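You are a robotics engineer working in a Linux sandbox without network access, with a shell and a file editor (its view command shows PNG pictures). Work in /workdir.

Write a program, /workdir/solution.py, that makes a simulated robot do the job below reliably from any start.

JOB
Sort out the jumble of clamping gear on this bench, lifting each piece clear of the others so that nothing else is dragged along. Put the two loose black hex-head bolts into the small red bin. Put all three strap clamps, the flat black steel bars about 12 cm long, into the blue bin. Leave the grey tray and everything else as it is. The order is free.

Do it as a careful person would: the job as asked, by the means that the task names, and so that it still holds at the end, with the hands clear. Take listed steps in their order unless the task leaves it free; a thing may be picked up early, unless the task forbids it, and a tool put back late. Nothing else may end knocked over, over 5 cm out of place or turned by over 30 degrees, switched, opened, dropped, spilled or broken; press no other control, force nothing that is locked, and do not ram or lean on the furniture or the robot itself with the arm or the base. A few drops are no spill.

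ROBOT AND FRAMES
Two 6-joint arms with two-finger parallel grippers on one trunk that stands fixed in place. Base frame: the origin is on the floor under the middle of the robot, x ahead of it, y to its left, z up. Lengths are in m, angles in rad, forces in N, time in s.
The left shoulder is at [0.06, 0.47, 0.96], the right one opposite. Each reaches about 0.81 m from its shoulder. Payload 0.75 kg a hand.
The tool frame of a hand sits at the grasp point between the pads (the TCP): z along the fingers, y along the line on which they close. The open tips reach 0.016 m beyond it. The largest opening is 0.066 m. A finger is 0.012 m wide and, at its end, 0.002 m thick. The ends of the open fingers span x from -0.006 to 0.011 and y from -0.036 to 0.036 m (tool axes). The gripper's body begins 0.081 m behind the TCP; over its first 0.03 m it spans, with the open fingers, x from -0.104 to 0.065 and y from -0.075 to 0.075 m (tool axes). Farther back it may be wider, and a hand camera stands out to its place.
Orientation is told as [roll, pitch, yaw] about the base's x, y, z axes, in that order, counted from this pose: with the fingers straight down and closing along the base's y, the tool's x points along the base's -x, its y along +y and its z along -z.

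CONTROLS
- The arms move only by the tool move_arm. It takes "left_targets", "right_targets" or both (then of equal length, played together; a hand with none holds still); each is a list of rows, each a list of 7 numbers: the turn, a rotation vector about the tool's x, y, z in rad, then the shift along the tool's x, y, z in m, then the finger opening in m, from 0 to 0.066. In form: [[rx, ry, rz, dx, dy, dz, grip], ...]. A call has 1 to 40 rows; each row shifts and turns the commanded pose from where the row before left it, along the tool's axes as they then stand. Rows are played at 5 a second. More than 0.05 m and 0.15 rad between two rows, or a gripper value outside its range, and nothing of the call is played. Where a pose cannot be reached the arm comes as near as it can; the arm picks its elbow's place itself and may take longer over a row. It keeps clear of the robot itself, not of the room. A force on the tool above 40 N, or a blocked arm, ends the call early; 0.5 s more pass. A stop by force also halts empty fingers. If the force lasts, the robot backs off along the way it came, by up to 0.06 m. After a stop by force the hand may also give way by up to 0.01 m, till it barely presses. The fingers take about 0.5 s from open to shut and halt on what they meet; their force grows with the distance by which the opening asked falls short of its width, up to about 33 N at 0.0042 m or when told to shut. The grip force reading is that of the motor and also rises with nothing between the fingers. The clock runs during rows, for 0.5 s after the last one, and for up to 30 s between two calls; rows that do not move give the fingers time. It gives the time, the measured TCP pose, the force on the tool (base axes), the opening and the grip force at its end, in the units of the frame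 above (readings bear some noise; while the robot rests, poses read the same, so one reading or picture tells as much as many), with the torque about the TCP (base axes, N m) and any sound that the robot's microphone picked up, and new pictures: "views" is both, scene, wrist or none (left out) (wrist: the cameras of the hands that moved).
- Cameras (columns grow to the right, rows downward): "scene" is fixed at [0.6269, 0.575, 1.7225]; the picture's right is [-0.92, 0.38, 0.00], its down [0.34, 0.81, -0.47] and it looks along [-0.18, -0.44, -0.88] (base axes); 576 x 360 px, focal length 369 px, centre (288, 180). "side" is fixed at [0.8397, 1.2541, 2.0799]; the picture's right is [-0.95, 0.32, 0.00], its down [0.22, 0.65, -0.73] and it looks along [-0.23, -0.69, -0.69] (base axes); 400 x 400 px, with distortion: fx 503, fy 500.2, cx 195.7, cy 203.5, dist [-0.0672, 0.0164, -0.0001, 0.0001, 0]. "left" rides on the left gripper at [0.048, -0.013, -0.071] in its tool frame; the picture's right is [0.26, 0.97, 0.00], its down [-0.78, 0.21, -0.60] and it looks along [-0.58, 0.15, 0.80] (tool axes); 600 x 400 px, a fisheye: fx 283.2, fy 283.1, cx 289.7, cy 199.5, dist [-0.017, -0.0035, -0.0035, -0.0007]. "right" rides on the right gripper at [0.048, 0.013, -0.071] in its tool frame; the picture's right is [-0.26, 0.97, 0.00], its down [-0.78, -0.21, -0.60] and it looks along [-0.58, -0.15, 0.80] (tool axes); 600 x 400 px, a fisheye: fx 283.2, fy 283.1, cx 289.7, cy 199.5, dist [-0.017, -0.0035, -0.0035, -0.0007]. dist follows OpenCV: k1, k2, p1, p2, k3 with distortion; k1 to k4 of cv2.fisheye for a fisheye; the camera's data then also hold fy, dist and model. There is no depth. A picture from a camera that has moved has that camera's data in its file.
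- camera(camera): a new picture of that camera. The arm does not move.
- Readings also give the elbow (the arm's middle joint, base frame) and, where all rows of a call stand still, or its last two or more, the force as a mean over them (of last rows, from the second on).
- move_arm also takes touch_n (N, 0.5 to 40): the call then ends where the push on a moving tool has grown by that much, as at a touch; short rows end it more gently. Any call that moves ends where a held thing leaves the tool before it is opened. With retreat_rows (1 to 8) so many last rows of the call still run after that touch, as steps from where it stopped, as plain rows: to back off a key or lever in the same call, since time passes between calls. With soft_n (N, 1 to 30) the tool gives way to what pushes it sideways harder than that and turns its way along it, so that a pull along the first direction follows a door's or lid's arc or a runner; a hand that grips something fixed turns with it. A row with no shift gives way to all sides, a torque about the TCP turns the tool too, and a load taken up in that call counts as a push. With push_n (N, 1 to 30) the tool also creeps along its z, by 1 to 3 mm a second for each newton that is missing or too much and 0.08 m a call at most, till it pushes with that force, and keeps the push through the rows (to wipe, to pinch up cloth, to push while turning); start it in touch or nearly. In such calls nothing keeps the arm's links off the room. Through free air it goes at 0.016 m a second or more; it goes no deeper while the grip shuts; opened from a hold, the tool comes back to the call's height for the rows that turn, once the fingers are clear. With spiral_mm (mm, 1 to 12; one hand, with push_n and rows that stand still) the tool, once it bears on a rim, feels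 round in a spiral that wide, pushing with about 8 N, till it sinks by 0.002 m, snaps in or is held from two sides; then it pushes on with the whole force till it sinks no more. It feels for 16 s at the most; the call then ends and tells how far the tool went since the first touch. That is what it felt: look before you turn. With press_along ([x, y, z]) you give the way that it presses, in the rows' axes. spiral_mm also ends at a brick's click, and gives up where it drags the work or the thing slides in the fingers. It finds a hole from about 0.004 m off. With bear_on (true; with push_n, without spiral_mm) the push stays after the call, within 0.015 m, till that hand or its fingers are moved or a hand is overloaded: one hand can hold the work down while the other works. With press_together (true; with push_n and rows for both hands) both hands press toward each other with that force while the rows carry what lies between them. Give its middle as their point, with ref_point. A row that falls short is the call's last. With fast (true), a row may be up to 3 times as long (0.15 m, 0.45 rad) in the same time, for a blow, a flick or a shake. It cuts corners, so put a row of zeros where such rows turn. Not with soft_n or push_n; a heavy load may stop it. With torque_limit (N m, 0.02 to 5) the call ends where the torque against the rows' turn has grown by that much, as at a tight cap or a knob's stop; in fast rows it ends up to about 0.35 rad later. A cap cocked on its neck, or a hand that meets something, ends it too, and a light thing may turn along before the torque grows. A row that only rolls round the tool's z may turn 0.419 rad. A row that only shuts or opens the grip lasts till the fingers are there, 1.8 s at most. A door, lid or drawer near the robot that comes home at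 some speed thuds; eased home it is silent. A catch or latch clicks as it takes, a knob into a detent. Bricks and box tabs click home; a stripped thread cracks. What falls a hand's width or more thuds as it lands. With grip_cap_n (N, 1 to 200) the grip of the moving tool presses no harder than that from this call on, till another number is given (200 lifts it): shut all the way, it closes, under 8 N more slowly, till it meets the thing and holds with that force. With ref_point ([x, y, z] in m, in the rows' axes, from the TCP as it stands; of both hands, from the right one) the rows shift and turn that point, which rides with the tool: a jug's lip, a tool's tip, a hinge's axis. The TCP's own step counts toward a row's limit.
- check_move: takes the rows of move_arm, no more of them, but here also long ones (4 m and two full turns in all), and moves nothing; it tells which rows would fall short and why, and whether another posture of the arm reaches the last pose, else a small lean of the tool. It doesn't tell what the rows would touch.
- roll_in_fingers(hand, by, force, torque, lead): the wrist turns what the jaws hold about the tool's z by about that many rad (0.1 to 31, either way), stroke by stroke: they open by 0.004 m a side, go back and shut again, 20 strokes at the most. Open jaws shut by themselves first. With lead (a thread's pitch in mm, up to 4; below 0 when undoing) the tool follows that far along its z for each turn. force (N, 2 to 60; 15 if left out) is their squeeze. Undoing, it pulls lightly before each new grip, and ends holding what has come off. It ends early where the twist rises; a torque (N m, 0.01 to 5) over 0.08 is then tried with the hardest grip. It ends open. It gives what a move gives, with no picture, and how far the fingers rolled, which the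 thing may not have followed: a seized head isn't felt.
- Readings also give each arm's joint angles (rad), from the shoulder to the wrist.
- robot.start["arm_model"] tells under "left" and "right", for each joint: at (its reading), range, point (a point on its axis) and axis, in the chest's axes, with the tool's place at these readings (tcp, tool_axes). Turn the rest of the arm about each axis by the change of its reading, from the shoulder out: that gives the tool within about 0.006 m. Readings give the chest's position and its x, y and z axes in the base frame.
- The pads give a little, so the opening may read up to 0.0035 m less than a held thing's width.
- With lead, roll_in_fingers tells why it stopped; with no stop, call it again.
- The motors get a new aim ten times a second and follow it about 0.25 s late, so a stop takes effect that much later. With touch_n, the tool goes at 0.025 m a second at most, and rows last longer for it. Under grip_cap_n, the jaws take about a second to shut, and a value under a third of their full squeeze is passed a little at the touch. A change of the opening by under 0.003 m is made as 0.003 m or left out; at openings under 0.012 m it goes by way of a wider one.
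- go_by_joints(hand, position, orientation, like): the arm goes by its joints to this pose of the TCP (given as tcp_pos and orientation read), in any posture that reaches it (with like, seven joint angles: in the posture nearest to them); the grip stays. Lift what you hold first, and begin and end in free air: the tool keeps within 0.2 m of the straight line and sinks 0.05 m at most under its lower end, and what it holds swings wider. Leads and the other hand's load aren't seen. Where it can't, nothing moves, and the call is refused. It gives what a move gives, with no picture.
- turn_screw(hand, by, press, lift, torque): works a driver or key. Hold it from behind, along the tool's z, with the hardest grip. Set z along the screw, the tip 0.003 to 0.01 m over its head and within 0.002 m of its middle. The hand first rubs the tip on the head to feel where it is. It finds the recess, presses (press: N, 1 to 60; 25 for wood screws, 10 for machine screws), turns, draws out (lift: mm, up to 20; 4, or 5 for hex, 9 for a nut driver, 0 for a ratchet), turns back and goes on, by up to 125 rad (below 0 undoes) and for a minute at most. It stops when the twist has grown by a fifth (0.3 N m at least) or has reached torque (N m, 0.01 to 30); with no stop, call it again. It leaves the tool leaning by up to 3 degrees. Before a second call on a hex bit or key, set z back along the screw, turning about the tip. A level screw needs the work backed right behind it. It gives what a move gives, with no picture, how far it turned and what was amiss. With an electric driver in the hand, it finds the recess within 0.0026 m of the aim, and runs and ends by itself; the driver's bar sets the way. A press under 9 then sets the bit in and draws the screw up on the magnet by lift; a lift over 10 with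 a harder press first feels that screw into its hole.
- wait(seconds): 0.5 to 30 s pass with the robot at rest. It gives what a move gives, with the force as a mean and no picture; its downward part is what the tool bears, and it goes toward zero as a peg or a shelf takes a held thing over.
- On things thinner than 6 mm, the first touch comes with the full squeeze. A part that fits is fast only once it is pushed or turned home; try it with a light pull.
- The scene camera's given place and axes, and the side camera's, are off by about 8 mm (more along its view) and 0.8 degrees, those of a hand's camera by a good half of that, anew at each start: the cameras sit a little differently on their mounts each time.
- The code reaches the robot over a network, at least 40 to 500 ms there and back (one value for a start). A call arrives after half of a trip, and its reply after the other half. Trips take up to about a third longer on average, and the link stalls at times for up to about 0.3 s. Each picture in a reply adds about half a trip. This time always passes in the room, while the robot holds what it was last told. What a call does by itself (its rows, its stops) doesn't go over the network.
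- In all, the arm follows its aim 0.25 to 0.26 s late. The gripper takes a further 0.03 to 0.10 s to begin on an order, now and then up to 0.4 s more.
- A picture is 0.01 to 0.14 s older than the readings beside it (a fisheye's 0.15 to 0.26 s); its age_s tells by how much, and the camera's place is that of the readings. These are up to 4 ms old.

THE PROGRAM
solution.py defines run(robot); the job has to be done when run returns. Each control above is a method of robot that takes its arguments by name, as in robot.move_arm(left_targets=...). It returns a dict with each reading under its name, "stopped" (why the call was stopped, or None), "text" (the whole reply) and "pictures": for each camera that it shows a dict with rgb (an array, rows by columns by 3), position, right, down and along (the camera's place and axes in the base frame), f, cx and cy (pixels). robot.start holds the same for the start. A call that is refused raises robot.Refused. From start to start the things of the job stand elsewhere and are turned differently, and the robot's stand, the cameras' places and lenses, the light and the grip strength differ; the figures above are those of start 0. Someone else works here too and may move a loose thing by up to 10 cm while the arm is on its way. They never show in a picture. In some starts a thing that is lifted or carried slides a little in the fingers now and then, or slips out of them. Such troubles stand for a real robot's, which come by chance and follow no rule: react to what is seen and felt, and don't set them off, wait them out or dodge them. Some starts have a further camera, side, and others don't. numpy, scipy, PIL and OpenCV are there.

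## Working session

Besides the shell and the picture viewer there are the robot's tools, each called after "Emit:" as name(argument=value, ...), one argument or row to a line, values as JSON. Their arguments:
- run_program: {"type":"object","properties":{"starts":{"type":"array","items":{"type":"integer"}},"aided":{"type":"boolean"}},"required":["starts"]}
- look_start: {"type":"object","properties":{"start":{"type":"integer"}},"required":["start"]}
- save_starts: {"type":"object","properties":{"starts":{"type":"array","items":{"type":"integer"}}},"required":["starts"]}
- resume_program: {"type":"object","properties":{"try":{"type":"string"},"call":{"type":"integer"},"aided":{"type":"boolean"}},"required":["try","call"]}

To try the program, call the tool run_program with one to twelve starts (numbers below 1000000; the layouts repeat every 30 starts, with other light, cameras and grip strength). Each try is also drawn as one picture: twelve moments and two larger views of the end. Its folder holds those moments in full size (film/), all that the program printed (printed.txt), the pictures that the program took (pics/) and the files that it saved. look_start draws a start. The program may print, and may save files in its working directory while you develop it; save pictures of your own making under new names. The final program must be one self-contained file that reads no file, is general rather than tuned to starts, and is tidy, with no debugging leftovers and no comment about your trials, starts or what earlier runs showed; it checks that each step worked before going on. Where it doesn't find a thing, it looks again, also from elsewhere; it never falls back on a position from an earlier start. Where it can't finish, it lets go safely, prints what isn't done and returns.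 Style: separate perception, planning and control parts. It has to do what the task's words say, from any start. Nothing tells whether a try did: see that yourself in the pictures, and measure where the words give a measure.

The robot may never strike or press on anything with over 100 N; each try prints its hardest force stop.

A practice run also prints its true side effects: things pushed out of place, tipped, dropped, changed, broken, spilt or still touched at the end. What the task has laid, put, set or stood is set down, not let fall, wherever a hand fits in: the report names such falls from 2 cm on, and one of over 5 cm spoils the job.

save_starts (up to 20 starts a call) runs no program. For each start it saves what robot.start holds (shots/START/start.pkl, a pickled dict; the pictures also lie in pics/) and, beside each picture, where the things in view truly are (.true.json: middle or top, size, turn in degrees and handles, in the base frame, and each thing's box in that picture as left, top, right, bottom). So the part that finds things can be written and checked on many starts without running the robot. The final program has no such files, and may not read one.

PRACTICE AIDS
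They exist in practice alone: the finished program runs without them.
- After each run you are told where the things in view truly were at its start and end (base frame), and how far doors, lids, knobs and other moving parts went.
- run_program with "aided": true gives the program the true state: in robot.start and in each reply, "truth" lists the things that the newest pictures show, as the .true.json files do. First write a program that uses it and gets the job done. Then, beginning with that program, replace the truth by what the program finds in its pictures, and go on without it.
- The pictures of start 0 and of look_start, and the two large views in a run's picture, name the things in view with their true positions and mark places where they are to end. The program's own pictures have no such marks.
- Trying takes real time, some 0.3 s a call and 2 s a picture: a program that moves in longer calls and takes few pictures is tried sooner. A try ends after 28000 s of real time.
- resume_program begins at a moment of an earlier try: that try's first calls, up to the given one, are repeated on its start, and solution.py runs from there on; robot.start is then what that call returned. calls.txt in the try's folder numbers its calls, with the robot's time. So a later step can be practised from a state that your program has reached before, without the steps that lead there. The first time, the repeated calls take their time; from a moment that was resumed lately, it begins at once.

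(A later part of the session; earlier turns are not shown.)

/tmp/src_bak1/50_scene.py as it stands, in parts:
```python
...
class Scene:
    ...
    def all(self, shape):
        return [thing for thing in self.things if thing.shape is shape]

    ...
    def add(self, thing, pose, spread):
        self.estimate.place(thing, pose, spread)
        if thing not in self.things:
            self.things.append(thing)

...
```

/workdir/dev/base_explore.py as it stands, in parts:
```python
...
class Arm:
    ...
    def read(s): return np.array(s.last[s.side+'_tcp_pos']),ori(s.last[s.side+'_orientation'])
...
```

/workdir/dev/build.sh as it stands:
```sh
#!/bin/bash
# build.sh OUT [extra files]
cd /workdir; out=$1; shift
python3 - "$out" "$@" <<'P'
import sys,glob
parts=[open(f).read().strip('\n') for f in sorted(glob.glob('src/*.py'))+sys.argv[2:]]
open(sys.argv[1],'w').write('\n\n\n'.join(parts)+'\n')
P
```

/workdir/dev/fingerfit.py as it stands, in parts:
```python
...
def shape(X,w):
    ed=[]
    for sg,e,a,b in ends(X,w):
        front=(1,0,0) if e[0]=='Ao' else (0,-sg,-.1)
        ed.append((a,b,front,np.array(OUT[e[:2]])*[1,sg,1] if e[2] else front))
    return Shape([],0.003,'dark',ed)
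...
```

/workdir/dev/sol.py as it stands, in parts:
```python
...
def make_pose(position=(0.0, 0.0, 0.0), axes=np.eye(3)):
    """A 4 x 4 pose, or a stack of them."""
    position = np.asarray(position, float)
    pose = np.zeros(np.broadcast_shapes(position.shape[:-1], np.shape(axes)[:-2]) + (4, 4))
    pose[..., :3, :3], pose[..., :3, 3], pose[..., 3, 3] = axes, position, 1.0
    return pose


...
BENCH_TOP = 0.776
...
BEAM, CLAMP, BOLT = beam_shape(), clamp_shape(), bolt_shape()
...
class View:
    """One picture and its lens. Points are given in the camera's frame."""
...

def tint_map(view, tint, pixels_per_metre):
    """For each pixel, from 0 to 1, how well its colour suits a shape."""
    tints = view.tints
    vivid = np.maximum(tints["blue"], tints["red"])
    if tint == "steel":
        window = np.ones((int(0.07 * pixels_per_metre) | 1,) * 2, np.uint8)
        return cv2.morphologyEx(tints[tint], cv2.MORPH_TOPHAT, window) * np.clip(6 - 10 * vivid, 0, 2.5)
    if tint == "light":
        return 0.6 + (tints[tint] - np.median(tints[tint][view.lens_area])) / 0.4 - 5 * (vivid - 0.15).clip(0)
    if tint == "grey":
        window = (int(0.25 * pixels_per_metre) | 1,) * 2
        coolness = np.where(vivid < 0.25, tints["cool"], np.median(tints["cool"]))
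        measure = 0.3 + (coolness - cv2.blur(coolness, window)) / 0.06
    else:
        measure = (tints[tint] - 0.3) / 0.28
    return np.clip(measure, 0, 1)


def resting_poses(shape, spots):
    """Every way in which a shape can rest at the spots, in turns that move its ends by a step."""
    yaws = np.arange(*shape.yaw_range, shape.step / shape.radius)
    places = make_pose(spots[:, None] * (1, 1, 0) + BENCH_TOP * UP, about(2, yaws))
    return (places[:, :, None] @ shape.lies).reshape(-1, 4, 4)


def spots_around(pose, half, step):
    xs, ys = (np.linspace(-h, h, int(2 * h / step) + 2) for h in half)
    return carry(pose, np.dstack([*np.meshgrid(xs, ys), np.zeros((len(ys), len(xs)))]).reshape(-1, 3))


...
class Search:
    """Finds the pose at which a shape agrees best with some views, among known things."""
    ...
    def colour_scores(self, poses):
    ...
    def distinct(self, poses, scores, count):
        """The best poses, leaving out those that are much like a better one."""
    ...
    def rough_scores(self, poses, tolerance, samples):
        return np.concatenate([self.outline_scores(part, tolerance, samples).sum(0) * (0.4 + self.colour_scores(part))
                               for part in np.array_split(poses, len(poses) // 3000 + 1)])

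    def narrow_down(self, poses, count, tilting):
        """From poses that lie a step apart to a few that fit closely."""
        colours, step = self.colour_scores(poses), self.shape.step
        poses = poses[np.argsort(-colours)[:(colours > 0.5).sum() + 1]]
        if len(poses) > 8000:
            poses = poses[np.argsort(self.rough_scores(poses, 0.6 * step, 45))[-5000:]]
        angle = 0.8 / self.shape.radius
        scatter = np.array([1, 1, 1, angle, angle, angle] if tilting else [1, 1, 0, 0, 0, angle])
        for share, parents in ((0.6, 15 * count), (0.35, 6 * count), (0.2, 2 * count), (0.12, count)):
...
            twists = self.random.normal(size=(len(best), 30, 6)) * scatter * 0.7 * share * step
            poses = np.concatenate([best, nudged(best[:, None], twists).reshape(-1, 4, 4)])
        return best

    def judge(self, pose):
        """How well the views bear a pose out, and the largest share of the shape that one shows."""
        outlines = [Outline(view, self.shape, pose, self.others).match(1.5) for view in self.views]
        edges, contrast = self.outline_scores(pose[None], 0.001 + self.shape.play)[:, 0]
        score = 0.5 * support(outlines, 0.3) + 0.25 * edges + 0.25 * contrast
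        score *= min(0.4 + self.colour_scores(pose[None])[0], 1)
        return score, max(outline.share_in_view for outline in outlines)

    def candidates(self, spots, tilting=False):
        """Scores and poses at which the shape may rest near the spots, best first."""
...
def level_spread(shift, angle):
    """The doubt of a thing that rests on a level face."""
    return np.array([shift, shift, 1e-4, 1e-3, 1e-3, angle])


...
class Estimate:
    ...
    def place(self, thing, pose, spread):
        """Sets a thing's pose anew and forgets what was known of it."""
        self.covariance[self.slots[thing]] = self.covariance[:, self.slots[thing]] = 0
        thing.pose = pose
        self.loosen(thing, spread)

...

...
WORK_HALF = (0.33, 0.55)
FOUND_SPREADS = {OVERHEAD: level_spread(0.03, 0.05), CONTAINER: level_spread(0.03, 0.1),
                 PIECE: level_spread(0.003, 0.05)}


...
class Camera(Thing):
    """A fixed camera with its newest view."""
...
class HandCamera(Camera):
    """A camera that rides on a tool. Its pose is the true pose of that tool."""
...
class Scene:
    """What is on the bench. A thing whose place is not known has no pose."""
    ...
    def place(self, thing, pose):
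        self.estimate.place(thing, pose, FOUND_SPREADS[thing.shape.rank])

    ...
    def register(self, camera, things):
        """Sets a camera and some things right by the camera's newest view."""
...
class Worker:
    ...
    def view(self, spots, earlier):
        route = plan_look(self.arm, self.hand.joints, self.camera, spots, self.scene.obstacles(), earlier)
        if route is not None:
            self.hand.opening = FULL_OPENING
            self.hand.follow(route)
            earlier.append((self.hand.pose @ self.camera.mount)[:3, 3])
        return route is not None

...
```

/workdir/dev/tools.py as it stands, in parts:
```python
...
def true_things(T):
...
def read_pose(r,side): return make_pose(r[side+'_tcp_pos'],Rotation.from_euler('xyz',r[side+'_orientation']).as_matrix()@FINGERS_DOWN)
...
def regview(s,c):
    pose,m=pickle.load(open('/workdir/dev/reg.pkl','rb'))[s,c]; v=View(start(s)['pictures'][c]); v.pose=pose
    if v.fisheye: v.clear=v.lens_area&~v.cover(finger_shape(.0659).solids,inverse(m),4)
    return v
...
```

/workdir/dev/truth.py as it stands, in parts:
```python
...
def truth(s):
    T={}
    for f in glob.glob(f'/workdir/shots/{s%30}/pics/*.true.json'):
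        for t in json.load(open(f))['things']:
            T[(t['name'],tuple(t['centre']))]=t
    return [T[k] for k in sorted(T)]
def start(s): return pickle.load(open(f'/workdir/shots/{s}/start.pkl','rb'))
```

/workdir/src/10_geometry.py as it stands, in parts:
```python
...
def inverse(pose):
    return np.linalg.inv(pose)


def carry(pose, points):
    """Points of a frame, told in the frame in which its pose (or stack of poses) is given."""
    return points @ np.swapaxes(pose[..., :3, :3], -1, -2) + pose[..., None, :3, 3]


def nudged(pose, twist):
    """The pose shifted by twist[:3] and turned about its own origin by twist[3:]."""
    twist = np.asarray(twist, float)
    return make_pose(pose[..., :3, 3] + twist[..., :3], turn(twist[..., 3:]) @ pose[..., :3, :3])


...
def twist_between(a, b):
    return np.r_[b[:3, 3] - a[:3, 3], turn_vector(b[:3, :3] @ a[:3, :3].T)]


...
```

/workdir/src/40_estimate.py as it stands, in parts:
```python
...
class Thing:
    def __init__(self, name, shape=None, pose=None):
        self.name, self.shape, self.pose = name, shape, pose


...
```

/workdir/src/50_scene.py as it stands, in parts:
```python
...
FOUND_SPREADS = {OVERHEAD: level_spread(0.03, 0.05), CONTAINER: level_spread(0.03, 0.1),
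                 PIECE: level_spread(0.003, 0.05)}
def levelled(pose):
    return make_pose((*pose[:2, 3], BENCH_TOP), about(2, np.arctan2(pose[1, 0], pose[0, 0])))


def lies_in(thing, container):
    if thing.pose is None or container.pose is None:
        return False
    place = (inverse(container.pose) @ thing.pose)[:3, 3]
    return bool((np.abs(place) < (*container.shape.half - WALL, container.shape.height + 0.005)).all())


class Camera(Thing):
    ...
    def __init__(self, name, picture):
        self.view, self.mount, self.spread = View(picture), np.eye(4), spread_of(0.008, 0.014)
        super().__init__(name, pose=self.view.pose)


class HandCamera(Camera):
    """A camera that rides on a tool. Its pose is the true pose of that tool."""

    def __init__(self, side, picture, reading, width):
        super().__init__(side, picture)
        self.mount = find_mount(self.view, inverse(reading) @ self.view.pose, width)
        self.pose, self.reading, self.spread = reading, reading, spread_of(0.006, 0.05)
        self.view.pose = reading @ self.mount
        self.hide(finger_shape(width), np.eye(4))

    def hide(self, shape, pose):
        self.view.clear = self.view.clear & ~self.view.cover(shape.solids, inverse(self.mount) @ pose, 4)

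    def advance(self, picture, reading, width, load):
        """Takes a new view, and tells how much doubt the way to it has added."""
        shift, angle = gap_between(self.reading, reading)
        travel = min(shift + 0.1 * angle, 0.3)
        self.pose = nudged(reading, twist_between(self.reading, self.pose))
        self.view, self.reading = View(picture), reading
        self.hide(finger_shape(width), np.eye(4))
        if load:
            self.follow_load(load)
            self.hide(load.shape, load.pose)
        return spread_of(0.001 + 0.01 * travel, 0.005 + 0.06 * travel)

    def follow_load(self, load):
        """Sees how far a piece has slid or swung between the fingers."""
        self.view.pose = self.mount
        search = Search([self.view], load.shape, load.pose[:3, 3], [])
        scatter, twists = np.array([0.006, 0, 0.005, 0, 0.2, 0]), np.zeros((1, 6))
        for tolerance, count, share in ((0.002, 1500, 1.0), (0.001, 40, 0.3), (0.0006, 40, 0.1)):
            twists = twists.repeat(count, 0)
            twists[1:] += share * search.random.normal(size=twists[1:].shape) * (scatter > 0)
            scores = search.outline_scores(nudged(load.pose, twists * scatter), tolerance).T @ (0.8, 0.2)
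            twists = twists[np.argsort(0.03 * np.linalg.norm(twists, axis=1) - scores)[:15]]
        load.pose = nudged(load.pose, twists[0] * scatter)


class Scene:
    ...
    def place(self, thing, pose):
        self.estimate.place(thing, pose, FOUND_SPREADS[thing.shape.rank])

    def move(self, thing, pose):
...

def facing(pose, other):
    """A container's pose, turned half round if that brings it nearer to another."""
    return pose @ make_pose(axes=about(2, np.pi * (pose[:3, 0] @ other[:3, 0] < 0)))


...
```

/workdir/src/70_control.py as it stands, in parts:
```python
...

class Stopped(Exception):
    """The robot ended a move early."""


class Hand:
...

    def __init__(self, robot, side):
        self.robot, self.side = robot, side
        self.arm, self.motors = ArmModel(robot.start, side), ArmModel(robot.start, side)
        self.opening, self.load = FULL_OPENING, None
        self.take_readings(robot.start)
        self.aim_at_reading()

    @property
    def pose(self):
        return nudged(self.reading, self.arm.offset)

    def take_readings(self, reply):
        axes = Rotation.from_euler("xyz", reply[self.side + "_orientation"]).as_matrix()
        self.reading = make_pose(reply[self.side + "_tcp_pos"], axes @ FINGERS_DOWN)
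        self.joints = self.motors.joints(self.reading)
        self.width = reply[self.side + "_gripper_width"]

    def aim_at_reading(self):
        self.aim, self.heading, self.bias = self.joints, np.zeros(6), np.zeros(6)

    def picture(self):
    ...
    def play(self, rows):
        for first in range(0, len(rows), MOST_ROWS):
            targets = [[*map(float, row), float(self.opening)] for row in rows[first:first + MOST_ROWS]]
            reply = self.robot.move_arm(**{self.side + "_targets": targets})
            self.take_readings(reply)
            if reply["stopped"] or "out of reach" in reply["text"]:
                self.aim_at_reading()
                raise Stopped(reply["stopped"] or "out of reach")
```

```bash
cd /workdir/dev && export OMP_NUM_THREADS=1 && cat > reg2.py <<'E'
from t9 import *
# registered camera poses of all saved starts, in the true frame
out={}
for s in range(int(sys.argv[1]),70,2):
    d=start(s); cams=[HandCamera(c,d['pictures'][c],read_pose(d,c),.0659) if c in('left','right') else Camera(c,d['pictures'][c]) for c in ('scene','side','left','right')]
    S=Scene(cams); A=true_things(truth(s))
    for t in S.fixtures: S.estimate.place(t,[a for a in A if a.shape is t.shape][0].pose,level_spread(.0005,.004))
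    for c in cams: S.register(c,S.containers); out[s,c.name]=(c.view.pose,c.mount)
pickle.dump(out,open('/tmp/r%s.pkl'%sys.argv[1],'wb'))
E
python3 reg2.py 0 & python3 reg2.py 1; wait; python3 -c "
import pickle; o={**pickle.load(open('/tmp/r0.pkl','rb')),**pickle.load(open('/tmp/r1.pkl','rb'))}; o.update(pickle.load(open('reg.pkl','rb'))); pickle.dump(o,open('reg.pkl','wb'))"
cat > t10.py <<'E'
from t9 import *
for s in map(int,sys.argv[1:]):
    V=[regview(s,c) for c in ('scene','left','right')]; A=true_things(truth(s)); P=[t for t in A if t.shape is BEAM][0].pose
    Q=Search(V,BEAM,WORK_AREA[:3,3],[t for t in A if t.shape.rank==2]); poses=resting_poses(BEAM,spots_around(WORK_AREA,WORK_HALF,BEAM.step))
    ends=np.array([[0,0,0],[-.6,0,0]]); err=lambda p:np.linalg.norm(carry(p,ends)-carry(P,ends),axis=-1).max(-1)
    c=Q.colour_scores(poses); near=err(poses)<.03; line=[s,(c>.5).sum(),c[near].max().round(2)]; poses=poses[c>.5]; near=near[c>.5]
    for n in (45,183):
        sc=Q.rough_scores(poses,.018,n); line.append((sc>sc[near].max()).sum()); k=np.argsort(-sc)[:5000]; poses,near=poses[k],near[k]
    R=Q.candidates(spots_around(WORK_AREA,WORK_HALF,BEAM.step))
    print(*line,np.round(Q.judge(P)[0],2),[(round(float(a),2),int(1e3*err(p))) for a,p in R[:3]])
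E
python3 t10.py 9 13 7 27 39 43 1 3
```

```text
9 24432 0.9 19 0 0.46 [(0.56, 6), (0.44, 61), (0.39, 46)]
13 29017 0.77 43 7 0.55 [(0.47, 14), (0.44, 23), (0.4, 84)]
7 42867 0.95 13 0 0.61 [(0.6, 6), (0.47, 54), (0.44, 48)]
27 36077 0.96 0 0 0.48 [(0.53, 13), (0.38, 46), (0.37, 26)]
39 30529 0.95 18 1 0.55 [(0.55, 7), (0.44, 57), (0.43, 25)]
43 35218 0.95 58 2 0.54 [(0.48, 41), (0.45, 12), (0.41, 19)]
1 34400 0.97 2 0 0.52 [(0.56, 6), (0.47, 43), (0.44, 740)]
3 29263 0.95 5 0 0.5 [(0.54, 5), (0.49, 37), (0.44, 39)]
```

```bash
cd /workdir && export OMP_NUM_THREADS=1 && python3 - <<'E'
p='src/35_search.py'; s=open(p).read()
s=s.replace('''        for share, parents in ((0.6, 15 * count), (0.35, 6 * count), (0.2, 2 * count), (0.12, count)):
            best = self.distinct(poses, self.rough_scores(poses, share * step, int(110 / share)), parents)
            twists = self.random.normal(size=(len(best), 30, 6)) * scatter * 0.7 * share * step
''','''        for share, parents in ((0.6, 10 * count), (0.35, 4 * count), (0.2, 2 * count), (0.13, count), (0.1, count)):
            best = self.distinct(poses, self.rough_scores(poses, share * step, int(110 / share)), parents)
            twists = self.random.normal(size=(len(best), 35, 6)) * scatter * 0.7 * share * step
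''')
s=s.replace('''    return (places[:, :, None] @ shape.lies).reshape(-1, 4, 4)
''','''    poses = (places[:, :, None] @ shape.lies).reshape(-1, 4, 4)
    ends = carry(poses, np.array([shape.low, shape.high]) * (1, 0, 0))
    return poses[(np.abs(ends[..., :2] - WORK_AREA[:2, 3]) < np.add(WORK_HALF, 0.2)).all((1, 2))]
''')
s=s.replace('def tint_map','''WORK_AREA = make_pose((0.53, 0.0, BENCH_TOP))
WORK_HALF = (0.33, 0.55)


def tint_map''',1)
open(p,'w').write(s)
p='src/50_scene.py'; s=open(p).read()
s=s.replace('''WORK_AREA = make_pose((0.53, 0.0, BENCH_TOP))
WORK_HALF = (0.33, 0.55)
''',''); open(p,'w').write(s)
E
dev/build.sh dev/sol.py; cd dev; (python3 t10.py 9 13 7 27 > /tmp/a & python3 t10.py 39 43 1 3 > /tmp/b; wait; cat /tmp/a /tmp/b)
```

```text
9 8977 0.9 19 0 0.46 [(0.55, 5), (0.43, 59), (0.41, 42)]
13 17087 0.77 42 7 0.55 [(0.51, 10), (0.44, 21), (0.4, 740)]
7 21814 0.95 13 0 0.61 [(0.59, 5), (0.46, 52), (0.45, 51)]
27 19407 0.96 0 0 0.48 [(0.54, 9), (0.4, 47), (0.36, 26)]
39 12049 0.95 18 1 0.55 [(0.57, 4), (0.47, 41), (0.44, 48)]
43 20311 0.95 58 2 0.54 [(0.51, 38), (0.46, 15), (0.37, 742)]
1 15616 0.97 2 0 0.52 [(0.56, 3), (0.44, 742), (0.43, 54)]
3 14933 0.95 5 0 0.5 [(0.55, 6), (0.49, 37), (0.42, 86)]
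```

```bash
cd /workdir && export OMP_NUM_THREADS=1 && python3 - <<'E'
p='src/50_scene.py'; s=open(p).read()
a=s.index('def facing'); tail=s[a:]; s=s[:a].rstrip()+'\n'
s=s.replace('def lies_in(','''def settled(shape, pose):
    """The pose in which a piece comes to rest when it is let go just above the floor."""
    lie = max(shape.lies, key=lambda lie: lie[2, :3] @ pose[2, :3])
    return levelled(pose @ inverse(lie)) @ lie


'''+tail.rstrip()+'\n\n\ndef lies_in(',1)
s=s.replace('''        super().__init__(name, pose=self.view.pose)
''','''        super().__init__(name, pose=self.view.pose)

    def take(self, picture):
        self.view = View(picture)
        self.view.pose = self.pose @ self.mount
''')
s=s.replace('''        self.pose = nudged(reading, twist_between(self.reading, self.pose))
        self.view, self.reading = View(picture), reading
''','''        self.pose, self.reading = nudged(reading, self.offset), reading
        self.take(picture)
''')
s=s.replace('''    def hide(self, shape, pose):''','''    @property
    def offset(self):
        """The twist from the tool's reading to its true pose."""
        return twist_between(self.reading, self.pose)

    def hide(self, shape, pose):''')
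s=s.replace('''        self.view.pose = self.mount
        search = Search([self.view], load.shape''','''        view = copy.copy(self.view)
        view.pose = self.mount
        search = Search([view], load.shape''')
s=s.replace('''        self.estimate.place(thing, pose, FOUND_SPREADS[thing.shape.rank])
''','''        thing.last_seen = thing.last_seen if thing.pose is None else thing.pose
        self.estimate.place(thing, pose, FOUND_SPREADS[thing.shape.rank])
''')
open(p,'w').write(s)
p='src/40_estimate.py'; s=open(p).read()
s=s.replace("self.name, self.shape, self.pose = name, shape, pose","self.name, self.shape, self.pose, self.last_seen = name, shape, pose, None"); open(p,'w').write(s)
p='src/70_control.py'; s=open(p).read()
s=s.replace('''class Stopped(Exception):
    """The robot ended a move early."""
''','''class Setback(Exception):
    """A step did not work."""
''')
s=s.replace('''                raise Stopped(reply["stopped"] or "out of reach")
''','''                raise Setback(reply["stopped"] or "out of reach")
            if self.load and self.is_empty:
                raise Setback(f"the {self.load.name} slipped out")
''')
s=s.replace('''    def take_readings(self, reply):''','''    @property
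    def is_empty(self):
        return self.width < 0.008

    def take_readings(self, reply):''')
open(p,'w').write(s)
E
grep -n "STOP" -A2 runs/008_start0/out.txt | cut -c1-250 | head; grep -rn "leaves\|slipped\|left the" runs/008_start0/calls.txt | head -3 | cut -c1-300; sed -n 1,45p runs/009_start27/out.txt | cut -c1-150 | grep -v look | head -30
```

```text
  r t6 dq [-898   21  418    2 -449 -897] e [  0   1   8  17  -8 -10] b [ 0  0  4  9 -4 -5] mm [-1  3 -2] F 8 w 0.066
  l t8 dq [-115  225  -20   27 -495  -22] e [-2 -3 -4  8 -7 -3] b [-1 -1 -2  4 -4 -1] mm [ 2 -2  3] F 6 w 0.066
PIECE strap clamp [438  22 796] ('0.1', array([44, 21,  0]), array([0, 0, 6]), array([ 0.32, -0.  ]))
  l t16 dq [  216   268  -200  -321   -37 -1367] e [ 1  4 -2 -8  7 -3] b [ 0  1 -3  0  0 -3] mm [-1  0 -2] F 6 w 0.066
  l t18 dq [ -2  24  44  12 -82  10] e [ 2  0  2 -1  2  7] b [ 1  1 -2  0  1  0] mm [ 0  1 -1] F 6 w 0.044
  l t21 dq [ -1  58  21 -18 -78  23] e [-3  4 -6  1  5 -2] b [ 1  1 -2  0  1  0] mm [-1 -1 -1] F 6 w 0.044
  l t26 dq [   0    0 -193   51  285  -95] e [-3  3  6  7 -6  0] b [-1  2  1  3 -3  0] mm [-1  0 -4] F 16 w 0.0196
   held [435  26 845] -90.0 6 [0.82, 0.87] mine [435  22 841] 818
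  l t28 dq [  61    0 -253   14  347  216] e [  1 -11 -16  -4  10  -6] b [-1 -4 -7  1  2 -3] mm [ 1 -1 11] F 29 w 0.0196
   held [454  54 933] -104.0 7 [0.906, 0.959] mine [453  51 925] 900
  l t33 dq [ 305    0  174    0  235 1454] e [ 1  0 20 -4 -9  7] b [ 0 -4  4 -1 -2  1] mm [-3  1 -5] F 10 w 0.0196
   held [482 227 886] -169.0 7 [0.859, 0.913] mine [478 226 882] 858
  l t36 dq [-50   0 -10 133 -15 298] e [-2  1 -6 -1  4  1] b [-1 -3  0 -2  0  1] mm [ 0 -2  1] F 4 w 0.0196
   held [486 226 883] 171.0 2 [0.861, 0.906] mine [482 227 879] 861
  l t38 dq [   0   17   86    5 -120   11] e [ 0  6  3 -4 -1  8] b [-1  0  2 -4 -1  5] mm [-1  0 -4] F 3 w 0.0196
  l t40 dq [  0  52  38   4 -97   3] e [0 4 3 0 0 3] b [-1  0  2 -4 -1  5] mm [-1  1 -3] F 4 w 0.0196
  l t42 dq [ 0  2 -1  0 -8 -2] e [-1  0  2  1  4  0] b [-1  0  2 -4 -1  5] mm [-1  0  0] F 23 w 0.0198
  l t43 dq [  1   6   0  -1 -12   1] e [-1 -2 -3  1 12 -1] b [-1  0  2 -4 -1  5] mm [-1  0  2] F 21 w 0.0196
  l t44 dq [  1   8   5  -1 -20   2] e [ 2 -8 -5 -4 18  1] b [-1  0  2 -4 -1  5] mm [0 0 6] F 15 w 0.0196
  l t45 dq [0 0 0 0 0 0] e [ 0 -1  1  0  0  0] b [-1  0  2 -4 -1  5] mm [0 0 0] F 8 w 0.0196
  l t49 dq [  -2  -85 -128   10  226  -29] e [ 1  5 -8 -2  2 -4] b [-1  2 -2 -5  0  3] mm [ 1 -1  0] F 10 w 0.0308
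PIECE strap clamp [375  22 796] ('0.1', array([44, 21,  0]), array([0, 0, 6]), array([ 0.32, -0.  ]))
  l t60 dq [ -412  -224   473  -111  -822 -2014] e [-2 -7  2  5  0 -7] b [-2 -1 -1 -2  0 -1] mm [0 0 3] F 19 w 0.0656
  l t62 dq [ 10  31  47 -70 -89  64] e [ 1 -5  9  0 -5  0] b [-1 -4  4 -2 -2 -1] mm [0 2 0] F 6 w 0.0436
  l t64 dq [ -2  70  12 -22 -76  31] e [-1  3 -2  1 -1  3] b [-1 -4  4 -2 -2 -1] mm [ 0 -1 -1] F 6 w 0.0436
  l t69 dq [   0    0 -210   76  344 -120] e [-2  7 -2  7 -3 -1] b [-2  0  3  1 -4 -1] mm [ 0  0 -3] F 22 w 0.0196
   held [374  26 846] -91.0 8 [0.818, 0.874] mine [374  23 842] 817
  l t73 dq [  92    0 -261   24  425  540] e [ 3 -4 -1  3 -4  4] b [-1 -2  2  3 -6  1] mm [3 1 2] F 8 w 0.0196
   held [405  69 923] -121.0 11 [0.893, 0.953] mine [403  67 919] 891
```

```bash
cd /workdir && ls -la . src dev && wc -l src/*.py
```

```text
.:
total 104
drwxr-xr-x  9 agent agent  4096 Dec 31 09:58 .
drwxr-xr-x 22 root  root   4096 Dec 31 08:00 ..
drwxr-xr-x  2 agent agent  4096 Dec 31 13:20 dev
-rw-r--r--  1 agent agent     0 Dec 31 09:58 out.txt
drwxr-xr-x  2 agent agent  4096 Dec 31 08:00 pics
drwxr-xr-x 14 agent agent  4096 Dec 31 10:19 runs
drwxr-xr-x 72 agent agent  4096 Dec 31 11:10 shots
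-rw-r--r--  1 agent agent 63969 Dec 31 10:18 solution.py
drwxr-xr-x  2 agent agent  4096 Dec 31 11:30 src
drwxr-xr-x  3 agent agent  4096 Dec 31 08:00 start0
drwxr-xr-x  2 agent agent  4096 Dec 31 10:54 v

dev:
total 13044
drwxr-xr-x 2 agent agent     4096 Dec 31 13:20 .
drwxr-xr-x 9 agent agent     4096 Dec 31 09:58 ..
-rw-r--r-- 1 agent agent     3087 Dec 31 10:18 aid1.py
-rw-r--r-- 1 agent agent     1558 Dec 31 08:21 base_explore.py
-rw-r--r-- 1 agent agent      506 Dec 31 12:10 bench.py
-rwxr-xr-x 1 agent agent      256 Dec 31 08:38 build.sh
-rw-r--r-- 1 agent agent      559 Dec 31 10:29 c1.py
-rw-r--r-- 1 agent agent      419 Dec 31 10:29 c2.py
-rw-r--r-- 1 agent agent     1633 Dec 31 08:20 cam.py
-rw-r--r-- 1 agent agent     4784 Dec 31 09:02 exp2.py
-rw-r--r-- 1 agent agent     1448 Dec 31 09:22 exp3.py
-rw-r--r-- 1 agent agent     4241 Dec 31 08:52 fingerfit.py
-rw-r--r-- 1 agent agent     1677 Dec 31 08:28 fingerfit0.py
-rw-r--r-- 1 agent agent      668 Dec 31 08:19 mont.py
-rw-r--r-- 1 agent agent    93445 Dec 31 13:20 reg.pkl
-rw-r--r-- 1 agent agent      826 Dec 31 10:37 reg.py
-rw-r--r-- 1 agent agent      596 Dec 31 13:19 reg2.py
-rw-r--r-- 1 agent agent     3111 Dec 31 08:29 shapefit.py
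-rw-r--r-- 1 agent agent    80998 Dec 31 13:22 sol.py
-rw-r--r-- 1 agent agent    67151 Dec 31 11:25 sol_old.py
-rw-r--r-- 1 agent agent     1576 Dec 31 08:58 t1.py
-rw-r--r-- 1 agent agent      881 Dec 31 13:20 t10.py
-rw-r--r-- 1 agent agent     3311 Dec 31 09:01 t2.py
-rw-r--r-- 1 agent agent     1813 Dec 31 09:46 t3.py
-rw-r--r-- 1 agent agent     1148 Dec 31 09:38 t4.py
-rw-r--r-- 1 agent agent      887 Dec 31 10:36 t5.py
-rw-r--r-- 1 agent agent      800 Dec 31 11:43 t6.py
-rw-r--r-- 1 agent agent     1037 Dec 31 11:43 t6b.py
-rw-r--r-- 1 agent agent     1138 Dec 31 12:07 t7.py
-rw-r--r-- 1 agent agent     1270 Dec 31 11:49 t7b.py
-rw-r--r-- 1 agent agent     1097 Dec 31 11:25 t8.py
-rw-r--r-- 1 agent agent     1400 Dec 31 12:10 t9.py
-rw-r--r-- 1 agent agent     2770 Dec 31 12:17 tools.py
-rw-r--r-- 1 agent agent     1079 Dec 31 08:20 truecam.py
-rw-r--r-- 1 agent agent      323 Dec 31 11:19 truth.py
-rw-r--r-- 1 agent agent      855 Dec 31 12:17 truthmodels.py
-rw-r--r-- 1 agent agent 12963938 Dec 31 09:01 views0.pkl

src:
total 112
drwxr-xr-x 2 agent agent  4096 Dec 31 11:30 .
drwxr-xr-x 9 agent agent  4096 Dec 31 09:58 ..
-rw-r--r-- 1 agent agent   249 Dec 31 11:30 00_head.py
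-rw-r--r-- 1 agent agent  5978 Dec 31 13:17 10_geometry.py
-rw-r--r-- 1 agent agent  7151 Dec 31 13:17 20_models.py
-rw-r--r-- 1 agent agent 11767 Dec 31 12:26 30_view.py
-rw-r--r-- 1 agent agent  8202 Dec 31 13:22 35_search.py
-rw-r--r-- 1 agent agent  5346 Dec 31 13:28 40_estimate.py
-rw-r--r-- 1 agent agent 11427 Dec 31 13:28 50_scene.py
-rw-r--r-- 1 agent agent  6595 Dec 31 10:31 60_arm.py
-rw-r--r-- 1 agent agent 15115 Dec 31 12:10 65_plan.py
-rw-r--r-- 1 agent agent  5172 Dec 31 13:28 70_control.py
-rw-r--r-- 1 agent agent  4747 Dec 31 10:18 80_job.py
    9 src/00_head.py
  144 src/10_geometry.py
  139 src/20_models.py
  222 src/30_view.py
  139 src/35_search.py
  109 src/40_estimate.py
  229 src/50_scene.py
  119 src/60_arm.py
  279 src/65_plan.py
  105 src/70_control.py
  106 src/80_job.py
 1600 total
```

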